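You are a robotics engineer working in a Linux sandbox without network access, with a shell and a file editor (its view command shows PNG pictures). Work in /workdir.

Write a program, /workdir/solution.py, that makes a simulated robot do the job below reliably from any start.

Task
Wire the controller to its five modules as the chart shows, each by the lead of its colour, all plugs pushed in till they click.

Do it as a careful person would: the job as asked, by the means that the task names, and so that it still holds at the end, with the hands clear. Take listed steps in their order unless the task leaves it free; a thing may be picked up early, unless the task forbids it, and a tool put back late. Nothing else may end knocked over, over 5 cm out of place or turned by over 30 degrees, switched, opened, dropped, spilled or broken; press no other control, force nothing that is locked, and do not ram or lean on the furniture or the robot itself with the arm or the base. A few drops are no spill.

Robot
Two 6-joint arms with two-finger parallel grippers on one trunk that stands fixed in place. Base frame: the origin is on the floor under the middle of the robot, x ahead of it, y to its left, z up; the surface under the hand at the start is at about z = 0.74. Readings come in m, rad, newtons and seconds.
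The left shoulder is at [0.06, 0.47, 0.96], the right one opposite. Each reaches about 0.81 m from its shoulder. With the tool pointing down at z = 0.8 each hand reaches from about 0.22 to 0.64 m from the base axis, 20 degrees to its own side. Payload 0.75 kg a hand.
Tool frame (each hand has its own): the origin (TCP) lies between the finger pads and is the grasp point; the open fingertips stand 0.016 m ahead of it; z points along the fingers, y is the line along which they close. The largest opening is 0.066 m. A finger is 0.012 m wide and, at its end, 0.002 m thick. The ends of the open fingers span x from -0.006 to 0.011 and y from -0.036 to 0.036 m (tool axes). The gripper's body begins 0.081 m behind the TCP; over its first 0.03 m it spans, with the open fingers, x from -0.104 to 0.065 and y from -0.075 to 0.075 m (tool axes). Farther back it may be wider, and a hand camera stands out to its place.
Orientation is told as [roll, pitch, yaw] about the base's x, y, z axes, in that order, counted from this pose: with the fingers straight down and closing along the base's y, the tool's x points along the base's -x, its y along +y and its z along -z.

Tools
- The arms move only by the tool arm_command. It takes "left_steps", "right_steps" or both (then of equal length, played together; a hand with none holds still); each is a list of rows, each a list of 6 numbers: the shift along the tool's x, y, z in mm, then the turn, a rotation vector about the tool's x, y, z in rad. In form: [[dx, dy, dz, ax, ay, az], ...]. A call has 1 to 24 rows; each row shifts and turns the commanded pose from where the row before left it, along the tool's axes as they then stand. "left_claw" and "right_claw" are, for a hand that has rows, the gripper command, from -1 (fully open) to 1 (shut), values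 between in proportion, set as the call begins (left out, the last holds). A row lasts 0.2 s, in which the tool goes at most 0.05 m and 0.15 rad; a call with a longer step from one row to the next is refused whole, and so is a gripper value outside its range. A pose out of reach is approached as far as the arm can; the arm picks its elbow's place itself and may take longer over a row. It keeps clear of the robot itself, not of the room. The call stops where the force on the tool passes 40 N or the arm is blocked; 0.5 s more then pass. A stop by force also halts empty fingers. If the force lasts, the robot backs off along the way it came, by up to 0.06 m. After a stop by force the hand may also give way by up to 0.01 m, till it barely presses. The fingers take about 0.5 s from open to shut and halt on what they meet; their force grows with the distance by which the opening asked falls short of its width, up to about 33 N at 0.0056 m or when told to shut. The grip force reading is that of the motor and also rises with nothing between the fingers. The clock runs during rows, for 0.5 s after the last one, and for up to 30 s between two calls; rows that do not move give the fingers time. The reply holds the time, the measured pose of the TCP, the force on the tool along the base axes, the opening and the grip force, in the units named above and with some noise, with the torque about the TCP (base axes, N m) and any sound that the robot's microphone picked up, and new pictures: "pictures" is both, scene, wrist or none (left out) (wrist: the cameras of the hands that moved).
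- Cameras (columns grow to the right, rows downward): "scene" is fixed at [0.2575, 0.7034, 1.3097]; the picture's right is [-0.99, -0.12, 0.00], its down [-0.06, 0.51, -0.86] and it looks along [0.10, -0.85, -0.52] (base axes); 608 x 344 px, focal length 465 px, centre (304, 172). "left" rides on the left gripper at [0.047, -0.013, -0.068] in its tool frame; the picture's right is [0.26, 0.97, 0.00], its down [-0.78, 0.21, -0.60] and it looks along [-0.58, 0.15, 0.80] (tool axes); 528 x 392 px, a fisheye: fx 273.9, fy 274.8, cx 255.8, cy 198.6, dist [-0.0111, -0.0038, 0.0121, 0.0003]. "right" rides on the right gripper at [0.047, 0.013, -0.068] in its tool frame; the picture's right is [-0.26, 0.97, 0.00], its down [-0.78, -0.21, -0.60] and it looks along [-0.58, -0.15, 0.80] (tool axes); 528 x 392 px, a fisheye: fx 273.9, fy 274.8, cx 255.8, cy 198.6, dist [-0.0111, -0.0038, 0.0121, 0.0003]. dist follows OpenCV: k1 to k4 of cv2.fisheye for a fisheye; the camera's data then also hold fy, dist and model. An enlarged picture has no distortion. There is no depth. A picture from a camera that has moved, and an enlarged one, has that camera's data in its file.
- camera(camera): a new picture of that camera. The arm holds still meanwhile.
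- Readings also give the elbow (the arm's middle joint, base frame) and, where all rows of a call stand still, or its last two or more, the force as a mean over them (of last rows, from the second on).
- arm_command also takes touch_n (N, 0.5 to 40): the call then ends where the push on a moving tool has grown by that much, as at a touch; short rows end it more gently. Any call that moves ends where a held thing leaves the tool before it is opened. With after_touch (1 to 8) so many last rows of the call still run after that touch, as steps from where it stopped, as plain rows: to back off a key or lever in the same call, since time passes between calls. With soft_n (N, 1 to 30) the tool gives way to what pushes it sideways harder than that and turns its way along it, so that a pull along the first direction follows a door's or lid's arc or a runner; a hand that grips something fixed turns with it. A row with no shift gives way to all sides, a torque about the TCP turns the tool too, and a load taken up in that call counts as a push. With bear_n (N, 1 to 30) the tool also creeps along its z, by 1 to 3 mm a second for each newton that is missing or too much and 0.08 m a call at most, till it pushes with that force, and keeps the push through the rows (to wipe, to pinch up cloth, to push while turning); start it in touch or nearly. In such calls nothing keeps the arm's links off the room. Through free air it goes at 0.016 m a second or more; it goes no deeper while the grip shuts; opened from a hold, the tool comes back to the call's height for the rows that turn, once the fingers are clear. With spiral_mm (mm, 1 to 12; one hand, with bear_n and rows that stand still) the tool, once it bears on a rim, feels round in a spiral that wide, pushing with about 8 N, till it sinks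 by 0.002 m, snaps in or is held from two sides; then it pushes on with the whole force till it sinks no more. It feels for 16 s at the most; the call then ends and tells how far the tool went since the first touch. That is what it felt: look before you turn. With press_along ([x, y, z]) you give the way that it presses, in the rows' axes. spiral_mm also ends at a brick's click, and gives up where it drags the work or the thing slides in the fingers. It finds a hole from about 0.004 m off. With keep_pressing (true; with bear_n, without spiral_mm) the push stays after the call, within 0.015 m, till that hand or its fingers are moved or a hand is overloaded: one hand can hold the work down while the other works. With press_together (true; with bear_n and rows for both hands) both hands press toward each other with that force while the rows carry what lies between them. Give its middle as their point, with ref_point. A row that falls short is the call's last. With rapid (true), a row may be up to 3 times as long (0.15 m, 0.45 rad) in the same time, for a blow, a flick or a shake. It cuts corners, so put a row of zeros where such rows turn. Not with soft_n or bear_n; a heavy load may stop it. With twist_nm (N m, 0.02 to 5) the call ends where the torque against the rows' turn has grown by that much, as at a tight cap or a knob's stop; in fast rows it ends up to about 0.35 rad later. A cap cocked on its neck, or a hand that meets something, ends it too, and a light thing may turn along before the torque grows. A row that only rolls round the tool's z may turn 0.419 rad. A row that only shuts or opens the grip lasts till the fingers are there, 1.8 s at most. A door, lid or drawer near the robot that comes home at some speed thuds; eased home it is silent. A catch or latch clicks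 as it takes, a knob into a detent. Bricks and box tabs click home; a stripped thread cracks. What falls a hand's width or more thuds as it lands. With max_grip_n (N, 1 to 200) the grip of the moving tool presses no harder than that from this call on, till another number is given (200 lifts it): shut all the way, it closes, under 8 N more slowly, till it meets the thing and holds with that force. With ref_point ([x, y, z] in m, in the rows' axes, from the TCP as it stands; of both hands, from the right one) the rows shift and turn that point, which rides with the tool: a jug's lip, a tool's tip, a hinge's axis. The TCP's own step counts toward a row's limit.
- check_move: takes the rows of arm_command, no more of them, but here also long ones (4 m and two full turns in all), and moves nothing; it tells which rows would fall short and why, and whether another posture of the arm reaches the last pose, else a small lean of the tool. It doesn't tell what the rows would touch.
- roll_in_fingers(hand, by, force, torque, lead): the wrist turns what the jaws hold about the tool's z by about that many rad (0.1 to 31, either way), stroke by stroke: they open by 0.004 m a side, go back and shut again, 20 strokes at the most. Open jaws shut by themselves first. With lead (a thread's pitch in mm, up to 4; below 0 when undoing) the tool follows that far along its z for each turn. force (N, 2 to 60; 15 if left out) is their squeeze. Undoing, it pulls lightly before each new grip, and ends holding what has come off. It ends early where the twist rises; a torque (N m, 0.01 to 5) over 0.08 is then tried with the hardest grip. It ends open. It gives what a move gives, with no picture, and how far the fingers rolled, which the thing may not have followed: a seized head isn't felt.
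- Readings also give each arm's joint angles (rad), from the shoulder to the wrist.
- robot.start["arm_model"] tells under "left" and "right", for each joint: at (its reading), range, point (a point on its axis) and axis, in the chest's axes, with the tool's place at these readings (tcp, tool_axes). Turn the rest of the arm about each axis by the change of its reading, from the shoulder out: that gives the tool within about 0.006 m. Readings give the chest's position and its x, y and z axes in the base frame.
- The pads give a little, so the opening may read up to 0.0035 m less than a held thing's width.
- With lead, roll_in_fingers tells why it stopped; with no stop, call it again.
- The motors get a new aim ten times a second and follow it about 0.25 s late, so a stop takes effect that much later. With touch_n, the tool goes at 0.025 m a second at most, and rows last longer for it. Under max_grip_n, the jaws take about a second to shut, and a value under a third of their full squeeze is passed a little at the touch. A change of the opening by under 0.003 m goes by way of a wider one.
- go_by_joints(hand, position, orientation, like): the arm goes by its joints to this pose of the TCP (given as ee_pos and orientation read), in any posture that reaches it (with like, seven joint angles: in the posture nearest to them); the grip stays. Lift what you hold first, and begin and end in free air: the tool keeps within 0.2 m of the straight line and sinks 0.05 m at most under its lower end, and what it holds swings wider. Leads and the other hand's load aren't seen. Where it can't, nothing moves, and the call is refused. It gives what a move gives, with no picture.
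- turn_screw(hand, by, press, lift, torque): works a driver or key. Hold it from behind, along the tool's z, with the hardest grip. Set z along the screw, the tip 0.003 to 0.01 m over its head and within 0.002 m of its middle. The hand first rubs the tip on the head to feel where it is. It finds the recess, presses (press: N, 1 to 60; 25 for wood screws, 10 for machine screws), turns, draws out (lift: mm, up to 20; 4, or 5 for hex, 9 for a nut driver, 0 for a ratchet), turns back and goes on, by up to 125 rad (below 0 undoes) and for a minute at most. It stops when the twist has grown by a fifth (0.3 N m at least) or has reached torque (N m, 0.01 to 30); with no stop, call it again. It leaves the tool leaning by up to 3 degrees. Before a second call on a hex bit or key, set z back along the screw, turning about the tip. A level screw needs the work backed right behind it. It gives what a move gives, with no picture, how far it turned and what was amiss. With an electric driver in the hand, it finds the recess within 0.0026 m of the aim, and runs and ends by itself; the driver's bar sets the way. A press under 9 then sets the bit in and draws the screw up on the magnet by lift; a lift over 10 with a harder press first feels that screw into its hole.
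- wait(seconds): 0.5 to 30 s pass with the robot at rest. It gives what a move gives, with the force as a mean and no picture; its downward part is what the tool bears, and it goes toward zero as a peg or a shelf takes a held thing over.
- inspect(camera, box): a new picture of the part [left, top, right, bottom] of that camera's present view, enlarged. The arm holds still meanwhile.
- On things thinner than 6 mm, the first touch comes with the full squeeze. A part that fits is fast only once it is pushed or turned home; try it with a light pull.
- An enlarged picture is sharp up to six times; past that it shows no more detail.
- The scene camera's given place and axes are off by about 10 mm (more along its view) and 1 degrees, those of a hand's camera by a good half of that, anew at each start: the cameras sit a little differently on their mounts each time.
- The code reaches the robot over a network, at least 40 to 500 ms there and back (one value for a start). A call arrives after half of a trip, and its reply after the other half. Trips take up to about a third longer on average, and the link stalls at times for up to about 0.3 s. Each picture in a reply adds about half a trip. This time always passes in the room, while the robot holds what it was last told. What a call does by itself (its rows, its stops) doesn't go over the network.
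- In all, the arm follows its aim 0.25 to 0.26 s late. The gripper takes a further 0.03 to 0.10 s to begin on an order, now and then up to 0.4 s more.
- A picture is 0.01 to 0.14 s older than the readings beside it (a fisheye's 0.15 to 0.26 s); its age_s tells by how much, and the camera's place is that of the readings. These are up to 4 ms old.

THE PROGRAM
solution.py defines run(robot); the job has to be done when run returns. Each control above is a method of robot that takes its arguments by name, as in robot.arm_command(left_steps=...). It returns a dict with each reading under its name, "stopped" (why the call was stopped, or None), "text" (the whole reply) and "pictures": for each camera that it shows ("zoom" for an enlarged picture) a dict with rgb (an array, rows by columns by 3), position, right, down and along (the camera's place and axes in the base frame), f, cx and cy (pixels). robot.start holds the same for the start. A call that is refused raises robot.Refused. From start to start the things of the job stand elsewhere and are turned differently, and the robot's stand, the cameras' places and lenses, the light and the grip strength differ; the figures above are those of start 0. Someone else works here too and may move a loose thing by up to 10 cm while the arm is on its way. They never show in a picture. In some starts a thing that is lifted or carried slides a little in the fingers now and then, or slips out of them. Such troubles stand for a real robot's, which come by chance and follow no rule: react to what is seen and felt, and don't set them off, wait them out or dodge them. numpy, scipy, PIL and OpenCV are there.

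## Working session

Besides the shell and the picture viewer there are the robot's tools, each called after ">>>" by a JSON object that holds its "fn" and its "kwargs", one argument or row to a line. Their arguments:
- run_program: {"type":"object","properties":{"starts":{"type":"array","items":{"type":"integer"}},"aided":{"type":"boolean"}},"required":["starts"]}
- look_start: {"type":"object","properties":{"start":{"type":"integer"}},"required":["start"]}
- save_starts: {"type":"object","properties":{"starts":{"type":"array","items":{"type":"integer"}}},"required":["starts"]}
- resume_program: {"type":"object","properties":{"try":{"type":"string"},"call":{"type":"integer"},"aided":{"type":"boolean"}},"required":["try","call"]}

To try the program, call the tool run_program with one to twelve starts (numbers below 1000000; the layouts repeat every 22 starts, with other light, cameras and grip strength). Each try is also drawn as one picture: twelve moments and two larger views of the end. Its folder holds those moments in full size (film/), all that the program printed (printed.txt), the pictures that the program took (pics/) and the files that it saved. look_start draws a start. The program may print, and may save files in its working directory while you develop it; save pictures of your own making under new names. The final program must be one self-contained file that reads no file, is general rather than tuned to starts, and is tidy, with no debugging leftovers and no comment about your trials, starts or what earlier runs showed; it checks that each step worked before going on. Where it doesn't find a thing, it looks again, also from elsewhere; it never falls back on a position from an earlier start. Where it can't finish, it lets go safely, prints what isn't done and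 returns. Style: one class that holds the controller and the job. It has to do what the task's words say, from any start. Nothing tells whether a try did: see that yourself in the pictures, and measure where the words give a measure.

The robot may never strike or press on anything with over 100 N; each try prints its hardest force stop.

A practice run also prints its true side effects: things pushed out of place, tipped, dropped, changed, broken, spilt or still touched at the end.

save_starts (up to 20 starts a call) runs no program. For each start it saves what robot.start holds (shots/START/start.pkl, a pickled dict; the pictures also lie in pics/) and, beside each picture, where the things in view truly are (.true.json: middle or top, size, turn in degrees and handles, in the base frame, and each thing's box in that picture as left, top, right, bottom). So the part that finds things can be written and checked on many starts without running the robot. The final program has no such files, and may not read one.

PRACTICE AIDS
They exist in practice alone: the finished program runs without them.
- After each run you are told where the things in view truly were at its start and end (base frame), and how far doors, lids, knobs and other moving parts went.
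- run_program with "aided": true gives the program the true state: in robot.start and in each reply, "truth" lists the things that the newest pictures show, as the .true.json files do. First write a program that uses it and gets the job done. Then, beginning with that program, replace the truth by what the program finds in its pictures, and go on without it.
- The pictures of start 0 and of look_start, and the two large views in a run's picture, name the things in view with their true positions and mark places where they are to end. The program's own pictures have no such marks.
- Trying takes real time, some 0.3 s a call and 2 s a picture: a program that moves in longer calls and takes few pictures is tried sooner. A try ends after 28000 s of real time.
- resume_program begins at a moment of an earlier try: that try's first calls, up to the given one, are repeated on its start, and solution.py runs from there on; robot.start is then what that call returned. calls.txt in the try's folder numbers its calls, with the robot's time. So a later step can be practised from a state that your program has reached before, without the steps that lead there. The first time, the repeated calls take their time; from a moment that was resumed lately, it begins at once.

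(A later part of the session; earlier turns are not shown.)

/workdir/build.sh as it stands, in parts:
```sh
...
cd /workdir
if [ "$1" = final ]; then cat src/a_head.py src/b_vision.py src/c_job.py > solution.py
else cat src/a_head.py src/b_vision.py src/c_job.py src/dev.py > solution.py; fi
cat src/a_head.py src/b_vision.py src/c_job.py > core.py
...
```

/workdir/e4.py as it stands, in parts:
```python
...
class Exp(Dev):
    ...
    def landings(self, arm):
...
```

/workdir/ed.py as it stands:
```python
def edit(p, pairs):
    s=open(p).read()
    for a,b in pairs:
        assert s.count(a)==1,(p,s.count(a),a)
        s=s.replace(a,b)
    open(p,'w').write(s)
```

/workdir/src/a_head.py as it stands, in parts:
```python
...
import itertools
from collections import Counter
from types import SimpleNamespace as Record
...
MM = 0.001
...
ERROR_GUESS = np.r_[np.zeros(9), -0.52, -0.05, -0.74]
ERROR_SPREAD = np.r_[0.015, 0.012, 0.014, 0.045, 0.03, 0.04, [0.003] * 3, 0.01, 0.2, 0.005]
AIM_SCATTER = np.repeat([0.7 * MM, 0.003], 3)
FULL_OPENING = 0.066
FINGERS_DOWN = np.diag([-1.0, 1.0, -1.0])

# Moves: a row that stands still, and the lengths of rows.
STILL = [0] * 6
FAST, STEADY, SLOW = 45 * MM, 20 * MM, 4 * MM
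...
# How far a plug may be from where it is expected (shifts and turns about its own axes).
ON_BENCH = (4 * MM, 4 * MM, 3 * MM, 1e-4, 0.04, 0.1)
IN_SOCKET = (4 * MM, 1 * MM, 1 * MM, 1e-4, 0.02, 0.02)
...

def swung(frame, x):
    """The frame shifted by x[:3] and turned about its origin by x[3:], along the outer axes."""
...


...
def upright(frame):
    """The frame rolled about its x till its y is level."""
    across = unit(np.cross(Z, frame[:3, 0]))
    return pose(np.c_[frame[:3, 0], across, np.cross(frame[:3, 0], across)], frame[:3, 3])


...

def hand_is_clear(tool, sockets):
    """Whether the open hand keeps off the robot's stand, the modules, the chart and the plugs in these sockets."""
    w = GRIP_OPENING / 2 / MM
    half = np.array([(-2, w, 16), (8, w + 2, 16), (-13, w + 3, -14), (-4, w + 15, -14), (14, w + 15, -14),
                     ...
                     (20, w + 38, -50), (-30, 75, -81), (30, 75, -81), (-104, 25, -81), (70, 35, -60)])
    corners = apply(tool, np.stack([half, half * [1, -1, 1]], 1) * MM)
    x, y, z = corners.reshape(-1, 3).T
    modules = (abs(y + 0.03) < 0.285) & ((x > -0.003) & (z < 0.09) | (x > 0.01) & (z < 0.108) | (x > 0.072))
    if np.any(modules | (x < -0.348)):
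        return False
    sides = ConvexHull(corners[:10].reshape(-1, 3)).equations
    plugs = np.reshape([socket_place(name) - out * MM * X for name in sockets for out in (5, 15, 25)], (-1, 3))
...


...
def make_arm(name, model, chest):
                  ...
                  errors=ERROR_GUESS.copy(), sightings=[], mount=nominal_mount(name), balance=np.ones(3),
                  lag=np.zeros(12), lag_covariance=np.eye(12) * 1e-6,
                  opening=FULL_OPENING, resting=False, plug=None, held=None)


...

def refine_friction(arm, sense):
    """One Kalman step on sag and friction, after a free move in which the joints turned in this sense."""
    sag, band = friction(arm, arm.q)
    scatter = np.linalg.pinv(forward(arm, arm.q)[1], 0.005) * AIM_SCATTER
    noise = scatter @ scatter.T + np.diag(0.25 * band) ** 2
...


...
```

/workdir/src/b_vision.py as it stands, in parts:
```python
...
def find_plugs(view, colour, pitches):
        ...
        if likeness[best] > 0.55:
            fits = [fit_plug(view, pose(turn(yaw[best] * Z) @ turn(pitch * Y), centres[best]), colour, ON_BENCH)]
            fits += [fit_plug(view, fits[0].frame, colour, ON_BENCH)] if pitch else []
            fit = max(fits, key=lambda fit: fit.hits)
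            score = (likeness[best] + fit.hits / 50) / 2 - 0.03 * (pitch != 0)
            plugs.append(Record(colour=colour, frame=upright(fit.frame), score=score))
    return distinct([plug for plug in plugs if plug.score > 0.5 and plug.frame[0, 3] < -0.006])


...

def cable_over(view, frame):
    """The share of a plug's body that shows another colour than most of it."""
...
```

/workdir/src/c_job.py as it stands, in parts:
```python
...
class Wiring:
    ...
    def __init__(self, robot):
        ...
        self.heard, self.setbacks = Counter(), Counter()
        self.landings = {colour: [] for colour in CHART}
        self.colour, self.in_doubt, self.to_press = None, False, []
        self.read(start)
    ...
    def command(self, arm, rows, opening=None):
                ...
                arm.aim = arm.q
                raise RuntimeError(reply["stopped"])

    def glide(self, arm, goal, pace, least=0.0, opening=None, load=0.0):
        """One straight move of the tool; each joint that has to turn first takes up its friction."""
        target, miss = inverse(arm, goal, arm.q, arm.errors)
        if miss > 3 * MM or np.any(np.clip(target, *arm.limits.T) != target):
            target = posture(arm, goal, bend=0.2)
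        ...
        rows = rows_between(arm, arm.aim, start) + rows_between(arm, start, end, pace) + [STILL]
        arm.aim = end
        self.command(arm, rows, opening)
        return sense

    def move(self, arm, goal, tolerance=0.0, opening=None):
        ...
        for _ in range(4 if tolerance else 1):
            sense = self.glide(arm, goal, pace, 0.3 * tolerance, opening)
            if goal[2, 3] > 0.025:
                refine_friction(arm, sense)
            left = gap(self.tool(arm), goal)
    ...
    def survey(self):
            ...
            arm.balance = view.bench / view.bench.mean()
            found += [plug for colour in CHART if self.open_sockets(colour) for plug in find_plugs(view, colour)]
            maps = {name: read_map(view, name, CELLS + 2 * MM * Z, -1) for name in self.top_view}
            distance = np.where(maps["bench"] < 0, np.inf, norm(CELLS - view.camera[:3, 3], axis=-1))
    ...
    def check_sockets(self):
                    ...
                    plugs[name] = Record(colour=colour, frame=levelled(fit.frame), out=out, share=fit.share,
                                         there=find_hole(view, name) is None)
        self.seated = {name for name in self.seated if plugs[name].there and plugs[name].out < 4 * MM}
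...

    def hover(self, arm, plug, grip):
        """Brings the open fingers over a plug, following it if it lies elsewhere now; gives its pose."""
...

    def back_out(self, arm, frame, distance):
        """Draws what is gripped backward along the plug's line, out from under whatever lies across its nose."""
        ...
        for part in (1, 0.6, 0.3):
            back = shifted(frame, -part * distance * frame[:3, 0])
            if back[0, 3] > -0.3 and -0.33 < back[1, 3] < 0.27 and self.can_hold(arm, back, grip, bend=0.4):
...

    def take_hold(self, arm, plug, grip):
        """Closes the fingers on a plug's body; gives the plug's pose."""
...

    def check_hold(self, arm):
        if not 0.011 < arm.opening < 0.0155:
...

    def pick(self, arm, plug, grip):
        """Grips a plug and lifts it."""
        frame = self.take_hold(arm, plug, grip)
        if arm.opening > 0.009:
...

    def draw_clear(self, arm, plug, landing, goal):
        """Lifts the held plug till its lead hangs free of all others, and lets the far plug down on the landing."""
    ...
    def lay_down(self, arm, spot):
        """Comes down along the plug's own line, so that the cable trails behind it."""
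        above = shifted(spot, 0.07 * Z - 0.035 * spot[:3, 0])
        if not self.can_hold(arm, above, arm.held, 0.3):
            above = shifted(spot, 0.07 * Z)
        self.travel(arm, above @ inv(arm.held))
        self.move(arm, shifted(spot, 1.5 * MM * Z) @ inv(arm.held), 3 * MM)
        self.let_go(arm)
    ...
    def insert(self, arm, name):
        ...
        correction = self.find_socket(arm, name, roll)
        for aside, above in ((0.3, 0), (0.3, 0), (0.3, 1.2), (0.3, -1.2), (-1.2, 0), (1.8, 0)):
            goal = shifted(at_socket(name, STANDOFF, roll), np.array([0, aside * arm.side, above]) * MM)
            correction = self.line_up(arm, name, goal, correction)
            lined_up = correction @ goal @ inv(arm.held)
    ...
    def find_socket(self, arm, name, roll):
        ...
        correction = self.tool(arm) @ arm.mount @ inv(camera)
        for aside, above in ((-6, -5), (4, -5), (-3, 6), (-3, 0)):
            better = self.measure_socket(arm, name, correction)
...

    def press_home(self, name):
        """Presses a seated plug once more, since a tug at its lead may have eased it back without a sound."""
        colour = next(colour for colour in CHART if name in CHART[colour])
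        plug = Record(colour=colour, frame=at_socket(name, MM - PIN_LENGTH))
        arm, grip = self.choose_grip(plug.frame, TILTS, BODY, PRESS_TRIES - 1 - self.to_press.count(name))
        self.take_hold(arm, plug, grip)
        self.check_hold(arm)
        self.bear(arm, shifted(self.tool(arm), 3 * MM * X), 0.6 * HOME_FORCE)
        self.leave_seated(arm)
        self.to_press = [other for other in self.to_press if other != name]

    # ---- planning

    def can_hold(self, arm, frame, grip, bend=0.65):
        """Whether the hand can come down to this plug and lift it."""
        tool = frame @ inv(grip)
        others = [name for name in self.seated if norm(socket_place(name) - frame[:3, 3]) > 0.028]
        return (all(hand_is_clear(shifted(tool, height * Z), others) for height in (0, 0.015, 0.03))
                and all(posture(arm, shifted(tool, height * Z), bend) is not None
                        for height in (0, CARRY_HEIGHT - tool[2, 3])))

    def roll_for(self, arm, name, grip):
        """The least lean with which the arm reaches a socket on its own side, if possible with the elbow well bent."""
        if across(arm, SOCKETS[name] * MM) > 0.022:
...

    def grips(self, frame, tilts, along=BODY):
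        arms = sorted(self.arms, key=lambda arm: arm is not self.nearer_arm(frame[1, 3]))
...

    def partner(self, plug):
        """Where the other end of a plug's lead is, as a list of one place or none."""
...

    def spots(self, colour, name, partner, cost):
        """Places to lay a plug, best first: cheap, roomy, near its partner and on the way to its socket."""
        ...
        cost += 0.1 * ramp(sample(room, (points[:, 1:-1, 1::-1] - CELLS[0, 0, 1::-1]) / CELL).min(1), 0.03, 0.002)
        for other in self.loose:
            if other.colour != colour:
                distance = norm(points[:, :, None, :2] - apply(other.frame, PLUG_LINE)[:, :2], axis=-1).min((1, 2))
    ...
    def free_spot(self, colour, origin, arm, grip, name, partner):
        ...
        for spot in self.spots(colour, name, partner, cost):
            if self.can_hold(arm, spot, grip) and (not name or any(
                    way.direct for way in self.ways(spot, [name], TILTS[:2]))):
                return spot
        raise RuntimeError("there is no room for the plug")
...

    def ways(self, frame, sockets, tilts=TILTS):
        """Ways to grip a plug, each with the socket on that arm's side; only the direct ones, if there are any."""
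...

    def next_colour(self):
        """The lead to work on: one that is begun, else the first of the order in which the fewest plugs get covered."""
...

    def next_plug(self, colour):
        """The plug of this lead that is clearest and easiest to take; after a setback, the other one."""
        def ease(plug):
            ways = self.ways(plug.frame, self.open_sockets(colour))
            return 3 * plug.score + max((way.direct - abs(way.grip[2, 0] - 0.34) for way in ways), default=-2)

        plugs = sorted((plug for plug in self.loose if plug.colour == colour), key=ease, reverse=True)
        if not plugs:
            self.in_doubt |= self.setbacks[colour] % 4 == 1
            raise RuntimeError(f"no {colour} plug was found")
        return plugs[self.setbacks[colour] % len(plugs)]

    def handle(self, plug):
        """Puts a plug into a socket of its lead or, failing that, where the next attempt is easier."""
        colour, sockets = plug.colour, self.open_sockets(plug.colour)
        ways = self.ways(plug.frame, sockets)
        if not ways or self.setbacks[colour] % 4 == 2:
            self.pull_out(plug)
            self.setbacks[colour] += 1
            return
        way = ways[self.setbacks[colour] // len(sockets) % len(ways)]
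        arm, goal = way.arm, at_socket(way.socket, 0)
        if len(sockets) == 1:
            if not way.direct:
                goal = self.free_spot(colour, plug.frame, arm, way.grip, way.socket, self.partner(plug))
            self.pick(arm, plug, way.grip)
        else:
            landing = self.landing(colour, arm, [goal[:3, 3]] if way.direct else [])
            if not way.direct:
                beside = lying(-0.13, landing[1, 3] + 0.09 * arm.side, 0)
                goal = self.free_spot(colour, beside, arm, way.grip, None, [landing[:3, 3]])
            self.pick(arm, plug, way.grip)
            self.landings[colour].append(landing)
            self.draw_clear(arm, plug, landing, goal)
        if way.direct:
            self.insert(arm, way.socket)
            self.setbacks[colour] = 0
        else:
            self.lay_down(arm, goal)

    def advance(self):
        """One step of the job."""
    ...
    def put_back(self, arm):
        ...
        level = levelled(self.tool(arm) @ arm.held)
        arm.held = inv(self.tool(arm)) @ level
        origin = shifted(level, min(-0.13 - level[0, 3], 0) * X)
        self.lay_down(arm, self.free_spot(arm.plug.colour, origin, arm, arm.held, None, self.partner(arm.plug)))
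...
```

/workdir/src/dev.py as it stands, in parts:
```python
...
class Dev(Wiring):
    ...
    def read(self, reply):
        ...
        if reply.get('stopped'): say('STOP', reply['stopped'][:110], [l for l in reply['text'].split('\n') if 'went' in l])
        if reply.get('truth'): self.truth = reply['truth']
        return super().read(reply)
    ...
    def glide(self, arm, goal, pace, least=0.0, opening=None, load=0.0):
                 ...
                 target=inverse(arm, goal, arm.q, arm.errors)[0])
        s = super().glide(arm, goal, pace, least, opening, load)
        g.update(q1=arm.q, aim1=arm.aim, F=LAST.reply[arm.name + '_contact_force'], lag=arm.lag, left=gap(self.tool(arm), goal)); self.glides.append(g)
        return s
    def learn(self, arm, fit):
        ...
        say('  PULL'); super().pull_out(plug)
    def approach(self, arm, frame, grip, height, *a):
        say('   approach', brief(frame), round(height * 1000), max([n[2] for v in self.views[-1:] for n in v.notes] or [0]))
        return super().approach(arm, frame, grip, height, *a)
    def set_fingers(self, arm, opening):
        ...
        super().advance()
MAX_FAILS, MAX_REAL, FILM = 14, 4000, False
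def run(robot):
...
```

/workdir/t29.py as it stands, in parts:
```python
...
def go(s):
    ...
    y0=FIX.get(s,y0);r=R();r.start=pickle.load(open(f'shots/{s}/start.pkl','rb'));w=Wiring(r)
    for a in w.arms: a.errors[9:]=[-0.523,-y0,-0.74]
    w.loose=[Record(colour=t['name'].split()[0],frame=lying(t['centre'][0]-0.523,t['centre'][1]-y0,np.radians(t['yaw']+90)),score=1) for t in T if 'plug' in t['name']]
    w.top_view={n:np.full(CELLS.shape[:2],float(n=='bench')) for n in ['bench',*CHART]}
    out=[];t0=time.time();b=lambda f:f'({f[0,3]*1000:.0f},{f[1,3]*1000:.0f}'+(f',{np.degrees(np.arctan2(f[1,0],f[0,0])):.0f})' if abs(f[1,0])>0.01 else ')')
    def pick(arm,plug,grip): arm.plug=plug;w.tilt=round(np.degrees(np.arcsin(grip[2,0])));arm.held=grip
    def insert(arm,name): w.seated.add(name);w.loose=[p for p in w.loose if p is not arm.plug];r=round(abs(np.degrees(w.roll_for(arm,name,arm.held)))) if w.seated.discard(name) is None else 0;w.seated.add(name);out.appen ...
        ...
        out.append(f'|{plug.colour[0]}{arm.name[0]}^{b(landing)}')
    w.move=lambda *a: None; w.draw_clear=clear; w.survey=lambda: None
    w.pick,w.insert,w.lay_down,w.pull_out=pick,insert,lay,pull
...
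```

```bash
cd /workdir && python3 - <<'EOF'
from ed import edit
edit('src/a_head.py',[
('''ON_BENCH = (4 * MM, 4 * MM, 3 * MM, 1e-4, 0.04, 0.1)''','''LYING = (4 * MM, 4 * MM, 3 * MM, 1e-4, 0.02, 0.1)
PROPPED = (4 * MM, 4 * MM, 3 * MM, 1e-4, 0.1, 0.1)'''),
('''[0.003] * 3, 0.01, 0.2, 0.005]''','''[0.003] * 3, 0.04, 0.2, 0.005]'''),
('''FINGERS_DOWN = np.diag([-1.0, 1.0, -1.0])
''','''FINGERS_DOWN = np.diag([-1.0, 1.0, -1.0])
# The x in the base frame up to which the robot keeps its hands off its own stand.
STAND = 0.183
'''),
('''def swung(frame, x):''','''def above(frame, height):
    return shifted(frame, height * frame[:3, 2])


def swung(frame, x):'''),
('''    across = unit(np.cross(Z, frame[:3, 0]))
    return pose(np.c_[frame[:3, 0], across, np.cross(frame[:3, 0], across)], frame[:3, 3])''',
'''    left = unit(np.cross(Z, frame[:3, 0]))
    return pose(np.c_[frame[:3, 0], left, np.cross(frame[:3, 0], left)], frame[:3, 3])'''),
('''def hand_is_clear(tool, sockets):
    """Whether the open hand keeps off the robot's stand, the modules, the chart and the plugs in these sockets."""
''','''def hand_corners(tool):
    """Corners of the open hand: twenty of the fingers, then those of the body and the camera."""
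'''),
('''    corners = apply(tool, np.stack([half, half * [1, -1, 1]], 1) * MM)
    x, y, z = corners.reshape(-1, 3).T
''','''    return apply(tool, np.stack([half, half * [1, -1, 1]], 1).reshape(-1, 3) * MM)


def hand_is_clear(tool, sockets):
    """Whether the open hand keeps off the bench, the modules, the chart and the plugs in these sockets."""
    corners = hand_corners(tool)
    x, y, z = corners.T
'''),
('''    if np.any(modules | (x < -0.348)):
        return False
    sides = ConvexHull(corners[:10].reshape(-1, 3)).equations''','''    if np.any(modules) or z[20:].min() < 5 * MM:
        return False
    sides = ConvexHull(corners[:20]).equations'''),
('''lag=np.zeros(12), lag_covariance=np.eye(12) * 1e-6,''','''lag=np.zeros(12), lag_covariance=np.eye(12) * 1e-6, sense=np.zeros(6),'''),
('''def refine_friction(arm, sense):
    """One Kalman step on sag and friction, after a free move in which the joints turned in this sense."""
    sag, band = friction(arm, arm.q)
''','''def refine_friction(arm):
    """One Kalman step on sag and friction, after a free move."""
    sense, (sag, band) = arm.sense, friction(arm, arm.q)
'''),
])
edit('src/b_vision.py',[
('''            fits = [fit_plug(view, pose(turn(yaw[best] * Z) @ turn(pitch * Y), centres[best]), colour, ON_BENCH)]
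            fits += [fit_plug(view, fits[0].frame, colour, ON_BENCH)] if pitch else []
''','''            fits = [fit_resting(view, pose(turn(yaw[best] * Z) @ turn(pitch * Y), centres[best]), colour)]
            fits += [fit_resting(view, fits[0].frame, colour)] if pitch else []
'''),
('''frame=upright(fit.frame), score=score''','''frame=fit.frame, score=score'''),
('''def cable_over(view, frame):''','''def fit_resting(view, frame, colour):
    """Refines the pose of a plug that no hand holds."""
    fit = fit_plug(view, frame, colour, PROPPED if abs(frame[2, 0]) > 0.1 else LYING)
    fit.frame = upright(fit.frame)
    return fit


def cable_over(view, frame):'''),
])
s=open('src/c_job.py').read()
def rep(a,b,new):
    global s
    i=s.index(a);j=s.index(b,i);s=s[:i]+new+s[j:]
rep('    def hover(','    def back_out(','''    def hover(self, plug, tries, sockets=(), tilts=TILTS, along=BODY):
        """Brings the open fingers over a plug, following it if it lies otherwise than thought.

        Gives the way in which it will be gripped: the best one, or a later one after so many tries.
        """
        for _ in range(4):
            ways = self.ways(plug.frame, sockets, tilts, along)
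            if not ways:
                raise RuntimeError("the plug is out of reach")
            way = ways[tries % len(ways)]
            self.travel(way.arm, above(plug.frame, HOVER) @ inv(way.grip), opening=GRIP_OPENING)
            if not plug.loose:
                return way
            view = self.look(way.arm, HOVER_BOX)
            classify(view)
            found = find_plugs(view, plug.colour, PITCHES)
            if not found:
                raise RuntimeError("the plug is not where it was seen")
            seen = max(found, key=lambda other: other.score - 10 * norm(gap(other.frame, plug.frame)[:2])).frame
            off, plug.frame = gap(plug.frame, seen), seen
            if norm(off[:2]) < 0.015 and norm(off[3:]) < 0.35 and self.can_hold(way.arm, seen, way.grip, bend=0.4):
                return way
        raise RuntimeError("the plug does not show clearly")

    def approach(self, way, frame, height, tolerance):
        if not self.can_hold(way.arm, frame, way.grip, bend=0.3):
            raise RuntimeError("the plug is out of reach")
        self.move(way.arm, above(frame, height) @ inv(way.grip), tolerance)

''')
rep('    def take_hold(','    def check_hold(','''    def take_hold(self, way, plug):
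        """Closes the hovering fingers on a plug's body."""
        self.approach(way, plug.frame, 13 * MM, 2 * MM)
        fit = fit_resting(self.look(way.arm, GRIP_BOX), plug.frame, plug.colour)
        if fit.hits < 10:
            raise RuntimeError("the plug is not under the fingers")
        if fit.share > 0.5:
            plug.frame = fit.frame
        self.approach(way, plug.frame, 0, 1.5 * MM)
        self.set_fingers(way.arm, 0)
        way.arm.held = way.grip

''')
rep('    def pick(','    def draw_clear(','''    def pick(self, way, plug):
        """Grips the plug below the hovering fingers and lifts it."""
        arm = way.arm
        self.take_hold(way, plug)
        if arm.opening > 0.009:
            self.back_out(arm, plug.frame, 0.03)
        self.check_hold(arm)
        arm.plug = plug
        self.rise(arm)
        self.look_at_grip(arm)

    def pull_out(self, plug):
        """Draws a plug that cannot be picked up into the open, by the cone behind its body."""
        way = self.hover(plug, 0, tilts=(20, 35, 0, 50, -20), along=CONE)
        self.approach(way, plug.frame, 0, 2 * MM)
        self.set_fingers(way.arm, 0)
        self.back_out(way.arm, plug.frame, 0.05)
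        self.let_go(way.arm)

    def unplug(self, plug):
        """Draws a plug out of its socket and lays it down, to be gripped afresh."""
        along = 0 if self.ways(plug.frame, tilts=TILTS[:4], along=0) else BODY
        way = self.hover(plug, self.setbacks[plug.colour] % 4, along=along)
        self.pick(way, plug)
        self.put_back(way.arm)

''')
rep('    def press_home(','    def roll_for(','''    def press_home(self, name):
        """Presses a seated plug once more, since a tug at its lead may have eased it back without a sound."""
        colour = next(colour for colour in CHART if name in CHART[colour])
        plug = Record(colour=colour, frame=at_socket(name, MM - PIN_LENGTH), loose=False)
        way = self.hover(plug, PRESS_TRIES - 1 - self.to_press.count(name))
        self.take_hold(way, plug)
        self.check_hold(way.arm)
        self.bear(way.arm, shifted(self.tool(way.arm), 3 * MM * X), 0.6 * HOME_FORCE)
        self.leave_seated(way.arm)
        self.to_press = [other for other in self.to_press if other != name]

    # ---- planning

    def can_hold(self, arm, frame, grip, bend=0.65):
        """Whether the hand can come down to this plug and lift it."""
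        tool = frame @ inv(grip)
        others = [name for name in self.seated if norm(socket_place(name) - frame[:3, 3]) > 0.028]
        if not all(hand_is_clear(above(frame, height) @ inv(grip), others) for height in (0, 0.015, 0.03)):
            return False
        postures = (posture(arm, shifted(tool, height * Z), bend) for height in (0, CARRY_HEIGHT - tool[2, 3]))
        return all(q is not None and hand_corners(forward(arm, q)[0])[:, 0].min() > STAND for q in postures)

''')
rep('    def grips(','    def partner(','''    def ways(self, frame, sockets=(), tilts=TILTS, along=BODY):
        """Ways to grip a plug, best first; if some lead straight into one of these sockets, only those."""
        arms = sorted(self.arms, key=lambda arm: arm is not self.nearer_arm(frame[1, 3]))
        ways = [Record(arm=arm, grip=grip_frame(tilt, along), socket=None) for tilt in tilts for arm in arms]
        ways = [way for way in ways if self.can_hold(way.arm, frame, way.grip)]
        for way in ways:
            if sockets and 0.2 < way.grip[2, 0] < 0.5:
                name = sockets[-1 if way.arm.side > 0 else 0]
                way.socket = None if self.roll_for(way.arm, name, way.grip) is None else name
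        return [way for way in ways if way.socket] or ways

''')
rep('    def ways(self, frame, sockets, tilts=TILTS)','    def next_colour(','')
rep('    def next_plug(','    def advance(','''    def next_plug(self, colour):
        """The plug of this lead that is clearest and easiest to take, and has been tried least."""
        def ease(plug):
            ways = self.ways(plug.frame, self.open_sockets(colour))
            tries = sum(norm(place - plug.frame[:3, 3]) < 0.03 for place in self.tried[colour])
            handiness = max((bool(way.socket) - abs(way.grip[2, 0] - 0.34) for way in ways), default=-2)
            return 3 * plug.score + handiness - 1.5 * tries

        plugs = [plug for plug in self.loose if plug.colour == colour]
        if not plugs:
            self.in_doubt |= self.setbacks[colour] % 4 == 1
            raise RuntimeError(f"no {colour} plug was found")
        return max(plugs, key=ease)

    def handle(self, plug):
        """Puts a plug into a socket of its lead or, failing that, where the next attempt is easier."""
        colour, sockets = plug.colour, self.open_sockets(plug.colour)
        self.tried[colour].append(plug.frame[:3, 3])
        if not self.ways(plug.frame) or self.setbacks[colour] % 4 == 2:
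            self.pull_out(plug)
            self.setbacks[colour] += 1
            return
        way = self.hover(plug, self.setbacks[colour] // len(sockets), sockets)
        arm, goal = way.arm, at_socket(way.socket, 0) if way.socket else None
        if len(sockets) == 1:
            if not way.socket:
                goal = self.free_spot(colour, levelled(plug.frame), arm, way.grip, sockets[0], self.partner(plug))
            self.pick(way, plug)
        else:
            landing = self.landing(colour, arm, [goal[:3, 3]] if way.socket else [])
            if not way.socket:
                beside = lying(-0.13, landing[1, 3] + 0.09 * arm.side, 0)
                goal = self.free_spot(colour, beside, arm, way.grip, None, [landing[:3, 3]])
            self.pick(way, plug)
            self.landings[colour].append(landing)
            self.draw_clear(arm, plug, landing, goal)
        if way.socket:
            self.insert(arm, way.socket)
            self.setbacks[colour] = 0
        else:
            self.lay_down(arm, goal)

''')
open('src/c_job.py','w').write(s)
edit('src/b_vision.py',[('frame=fit.frame, score=score','frame=fit.frame, score=score, loose=True')])
edit('src/c_job.py',[
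('''        self.landings = {colour: [] for colour in CHART}
''','''        self.tried, self.landings = defaultdict(list), defaultdict(list)
'''),
('''                raise RuntimeError(reply["stopped"])
''','''                raise RuntimeError(reply["stopped"])
            if "out of reach" in reply["text"]:
                sag, band = friction(arm, arm.q)
                arm.aim = arm.q + sag + arm.sense * band
                return
'''),
('''        arm.aim = end
        self.command(arm, rows, opening)
        return sense
''','''        arm.aim, arm.sense = end, sense
        self.command(arm, rows, opening)
'''),
('''            sense = self.glide(arm, goal, pace, 0.3 * tolerance, opening)
            if goal[2, 3] > 0.025:
                refine_friction(arm, sense)''','''            self.glide(arm, goal, pace, 0.3 * tolerance, opening)
            if goal[2, 3] > 0.025:
                refine_friction(arm)'''),
('''for plug in find_plugs(view, colour)]
            maps''','''
                      for plug in find_plugs(view, colour, PITCHES if self.setbacks[colour] else PITCHES[:1])]
            maps'''),
('''if self.open_sockets(colour) 
''','''if self.open_sockets(colour)
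'''),
('''                                         there=find_hole(view, name) is None)''','''                                         there=find_hole(view, name) is None, loose=False)'''),
('''back = shifted(frame, -part * distance * frame[:3, 0])''','''back = shifted(frame, -part * distance * levelled(frame)[:3, 0])'''),
('''            if self.can_hold(arm, spot, grip) and (not name or any(
                    way.direct for way in self.ways(spot, [name], TILTS[:2]))):
''','''            if self.can_hold(arm, spot, grip) and (not name or any(
                    way.socket for way in self.ways(spot, [name], TILTS[:2]))):
'''),
('''        above = shifted(spot, 0.07 * Z - 0.035 * spot[:3, 0])
        if not self.can_hold(arm, above, arm.held, 0.3):
            above = shifted(spot, 0.07 * Z)
        self.travel(arm, above @ inv(arm.held))
        self.move(arm, shifted(spot, 1.5 * MM * Z) @ inv(arm.held), 3 * MM)''','''        start = shifted(above(spot, 0.07), -0.035 * spot[:3, 0])
        if not self.can_hold(arm, start, arm.held, 0.3):
            start = above(spot, 0.07)
        self.travel(arm, start @ inv(arm.held))
        self.move(arm, above(spot, 1.5 * MM) @ inv(arm.held), 3 * MM)'''),
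('''        for aside, above in ((0.3, 0), (0.3, 0), (0.3, 1.2), (0.3, -1.2), (-1.2, 0), (1.8, 0)):
            goal = shifted(at_socket(name, STANDOFF, roll), np.array([0, aside * arm.side, above]) * MM)''',
'''        for aside, up in ((0.3, 0), (0.3, 0), (0.3, 1.2), (0.3, -1.2), (-1.2, 0), (1.8, 0)):
            goal = shifted(at_socket(name, STANDOFF, roll), np.array([0, aside * arm.side, up]) * MM)'''),
('''        for aside, above in ((-6, -5)''','''        for aside, up in ((-6, -5)'''),
('''np.array([0, aside * arm.side, above]) * MM
''','''np.array([0, aside * arm.side, up]) * MM
'''),
('''    def spots(self, colour, name, partner, cost):''','''    def spots(self, colour, name, partner, cost):'''),
('''        for other in self.loose:
            if other.colour != colour:''','''        cost += 2 * np.maximum(self.arms[0].errors[9] + STAND + 0.11 - SPOTS[:, 0], 0)
        for other in self.loose:
            if other.colour != colour:'''),
])
edit('src/a_head.py',[('from collections import Counter','from collections import Counter, defaultdict')])
edit('src/dev.py',[
('''    def pick(self, arm, plug, grip):
        say('  pick', arm.name, round(np.degrees(np.arcsin(grip[2, 0]))))
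        return super().pick(arm, plug, grip)''','''    def pick(self, way, plug):
        say('  pick', way.arm.name, round(np.degrees(np.arcsin(way.grip[2, 0]))), brief(plug.frame))
        return super().pick(way, plug)'''),
('''    def approach(self, arm, frame, grip, height, *a):''','''    def approach(self, way, frame, height, *a):'''),
('''return super().approach(arm, frame, grip, height, *a)''','''return super().approach(way, frame, height, *a)'''),
('''        s = super().glide(''','''        super().glide('''),
('''; self.glides.append(g)
        return s''','''; self.glides.append(g)'''),
('''        if reply.get('truth')''','''        if 'out of reach' in reply.get('text', ''): say('SHORT', [f.name for f in traceback.extract_stack() if f.name not in ('glide', 'command', 'move', 'read')][-2:], [l[:150] for l in reply['text'].split('\\n') if 'out of reach' in l])
        if reply.get('truth')'''),
('''frame[0,0])):.0f})\'''','''frame[0,0])):.0f}' + (f' p{-np.degrees(np.arcsin(frame[2,0])):.0f})' if abs(frame[2,0]) > 0.1 else ')')'''),
('MAX_FAILS, MAX_REAL, FILM = 14, 4000, False','MAX_FAILS, MAX_REAL, FILM = 22, 5000, False'),
])
edit('t29.py',[
("def pick(arm,plug,grip): arm.plug","def pick(way,plug): arm,grip=way.arm,way.grip;arm.plug"),
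("w.move=lambda *a: None;","w.hover=lambda plug,tries,sockets=(): (lambda ws: ws[tries%len(ws)])(w.ways(plug.frame,sockets)); w.move=lambda *a: None;"),
("for a in w.arms: a.errors[9:]=[-0.523,-y0,-0.74]","x0=0.473 if s==11 else 0.523\n    for a in w.arms: a.errors[9:]=[-x0,-y0,-0.74]"),
("t['centre'][0]-0.523","t['centre'][0]-x0"),("Pool(4)","Pool(2)"),
])
EOF
sh build.sh && OMP_NUM_THREADS=1 timeout 550 python3 t29.py
```

```text
0 0.04 |wr^(-180,-60) w>(-140,-190,-15) |wl^(-210,0) SENS IN1 |br^(-170,-80) VALV OUT3r12 |rl^(-130,-70) OUT2r24 MOTO |yl^(-130,-70) OUT1r12 LAMP |gl^(-130,40) BUTT IN2 4s
1 0.14 |gl^(-130,60) BUTT IN2 |wl^(-130,80) SENS IN1 |br^(-130,-110) VALVr24 OUT3r12 |rl^(-130,-170) OUT2 MOTO |yl^(-130,-170) y>(-130,-80) |yl^(-180,-170) OUT1 LAMP 4s
2 0.09 |wl^(-170,-10) SENS IN1 |br^(-170,-70) VALVr12 OUT3r24 |rl^(-130,-120) OUT2r12 MOTO |yl^(-130,-120) OUT1 LAMP |gl^(-130,40) BUTT IN2 3s
3 -0.01 |wr^(-230,40) w>(-120,-100) |wl^(-180,80) SENS IN1 |br^(-130,-100) VALV OUT3 |rr^(-130,-40) MOTO OUT2r12 |yl^(-130,-20) OUT1r24 LAMP |gl^(-130,40) BUTT IN2r12 4s
4 0.04 |gl^(-130,70) BUTT IN2 |wr^(-200,-10) w>(-130,-120) |wl^(-130,80) SENS IN1 |br^(-180,-90) VALV OUT3r12 |rl^(-130,-70) OUT2r24 MOTO |yl^(-130,-70) OUT1r12 LAMP 4s
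5 0.09 |wl^(-160,80) SENS IN1 |br^(-150,-80) VALVr12 OUT3r24 |rl^(-130,-120) OUT2r12 MOTO |yl^(-130,-120) OUT1 LAMP |gl^(-130,40) BUTT IN2 3s
6 0.09 |wl^(-130,-50) SENS IN1 |bl^(-130,-120) OUT3r24 VALVr12 |rl^(-130,-120) OUT2r12 MOTO |yl^(-130,-120) OUT1 LAMP |gl^(-130,40) BUTT IN2 3s
7 0.04 |gl^(-130,40) BUTT IN2 |wr^(-180,-10) w>(-130,-130) |wl^(-130,80) SENS IN1 |br^(-180,-50) VALV OUT3r12 |rl^(-130,-70) OUT2r24 MOTO |yl^(-130,-70) OUT1r12 LAMP 4s
8 -0.01 |wr^(-160,-10) w>(-130,-100) |wl^(-180,-10) SENS IN1 |br^(-140,-80) VALV OUT3 |rr^(-130,-40) MOTO OUT2r12 |yl^(-130,-20) OUT1r24 LAMP |gl^(-130,40) BUTT IN2r12 4s
9 0.09 |wl^(-150,80) SENS IN1 |br^(-150,-80) VALVr12 OUT3r24 |rl^(-130,-120) OUT2r12 MOTO |yl^(-130,-120) OUT1 LAMP |gl^(-130,40) BUTT IN2 4s
10 -0.01 |gl^(-130,40) BUTT IN2r12 |wr^(-130,40) w>(-150,-50) |wl^(-160,80) SENS IN1 |br^(-140,-80) VALV OUT3 |rr^(-130,-40) MOTO OUT2r12 |yl^(-130,-20) OUT1r12 LAMP 4s
11 0.04 |wr^(-180,-10) w>(-130,-110) |wl^(-180,80) SENS IN1 |br^(-160,-80) VALV OUT3 |rl^(-130,-70) OUT2r12 MOTO |yl^(-130,-70) OUT1 LAMP |gl^(-130,40) BUTT IN2 4s
12 -0.01 |wr^(-160,0) w>(-130,-110,-15) |wl^(-180,-20) SENS IN1 |br^(-150,-80) VALV OUT3 |rr^(-130,-40) MOTO OUT2r12 |yl^(-130,-20) OUT1r24 LAMP |gl^(-130,40) BUTT IN2r12 4s
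13 0.04 |gl^(-130,40) BUTT IN2 |wr^(-170,-10) w>(-130,-120) |wl^(-130,80) SENS IN1 |br^(-160,-80) VALV OUT3r12 |rl^(-130,-70) OUT2r24 MOTO |yl^(-130,-70) OUT1r12 LAMP 4s
14 0.09 |gl^(-150,40) BUTT IN2 |wl^(-130,80) SENS IN1 |br^(-130,-80) VALVr12 OUT3r24 |rl^(-130,-120) OUT2r12 MOTO |yl^(-130,-120) OUT1/16 LAMP 4s
15 0.09 |gl^(-130,60) BUTT IN2 |wl^(-130,80) SENS/28 IN1 |br^(-190,-80) VALVr12 OUT3r24 |rl^(-130,-120) OUT2r12 MOTO |yl^(-130,-120) OUT1 LAMP 4s
16 0.14 |gl^(-130,40) BUTT IN2 |wl^(-130,80) SENS IN1 |br^(-170,-130) VALVr24 OUT3r12 |rl^(-130,-170) OUT2 MOTO |yl^(-130,-170) OUT1 LAMP 4s
17 -0.01 |gl^(-130,80) BUTT IN2r12 |wr^(-210,40) w>(-130,-90,-15) |wl^(-130,80) SENS IN1 |br^(-130,-90) VALV OUT3 |rr^(-130,-40) MOTO OUT2r12 |yl^(-130,-20) OUT1r12 LAMP 4s
18 0.09 |gl^(-130,50) BUTT IN2 |wl^(-130,80) SENS IN1 |br^(-160,-80) VALVr12 OUT3r24 |rl^(-130,-120) OUT2r12 MOTO |yl^(-130,-120) OUT1/16 LAMP 3s
19 -0.01 |wr^(-210,40) w>(-140,-100,-15) |wl^(-200,-20) SENS IN1 |br^(-130,-100) VALV OUT3 |rr^(-130,-40) MOTO OUT2r12 |yl^(-130,-20) OUT1r24 LAMP |gl^(-130,40) BUTT IN2r12 4s
20 0.14 |wl^(-220,80) SENS IN1 |rl^(-130,-170) OUT2 MOTO |br^(-130,-110) VALVr24 OUT3r12 |yl^(-130,-170) OUT1/16 LAMP |gl^(-130,40) BUTT IN2 3s
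21 0.09 |gl^(-130,70) BUTT IN2 |wl^(-130,80) SENS IN1 |br^(-130,-90) VALVr12 OUT3r24 |rl^(-130,-120) OUT2r12 MOTO |yl^(-130,-120) OUT1 LAMP 3s
```

```bash
cd /workdir && python3 - <<'EOF'
from ed import edit
edit('src/c_job.py',[
('''        arm.held = inv(self.tool(arm)) @ level
''','''        arm.held = grip_frame(np.clip(np.degrees(np.arcsin(arm.held[2, 0])), 0, 36))
'''),
])
EOF
sh build.sh && grep -n "find_plugs(view, colour, PITCHES" -B2 -A2 src/c_job.py
```

```text
192-            arm.balance = view.bench / view.bench.mean()
193-            found += [plug for colour in CHART if self.open_sockets(colour)
194:                      for plug in find_plugs(view, colour, PITCHES if self.setbacks[colour] else PITCHES[:1])]
195-            maps = {name: read_map(view, name, CELLS + 2 * MM * Z, -1) for name in self.top_view}
196-            distance = np.where(maps["bench"] < 0, np.inf, norm(CELLS - view.camera[:3, 3], axis=-1))
```

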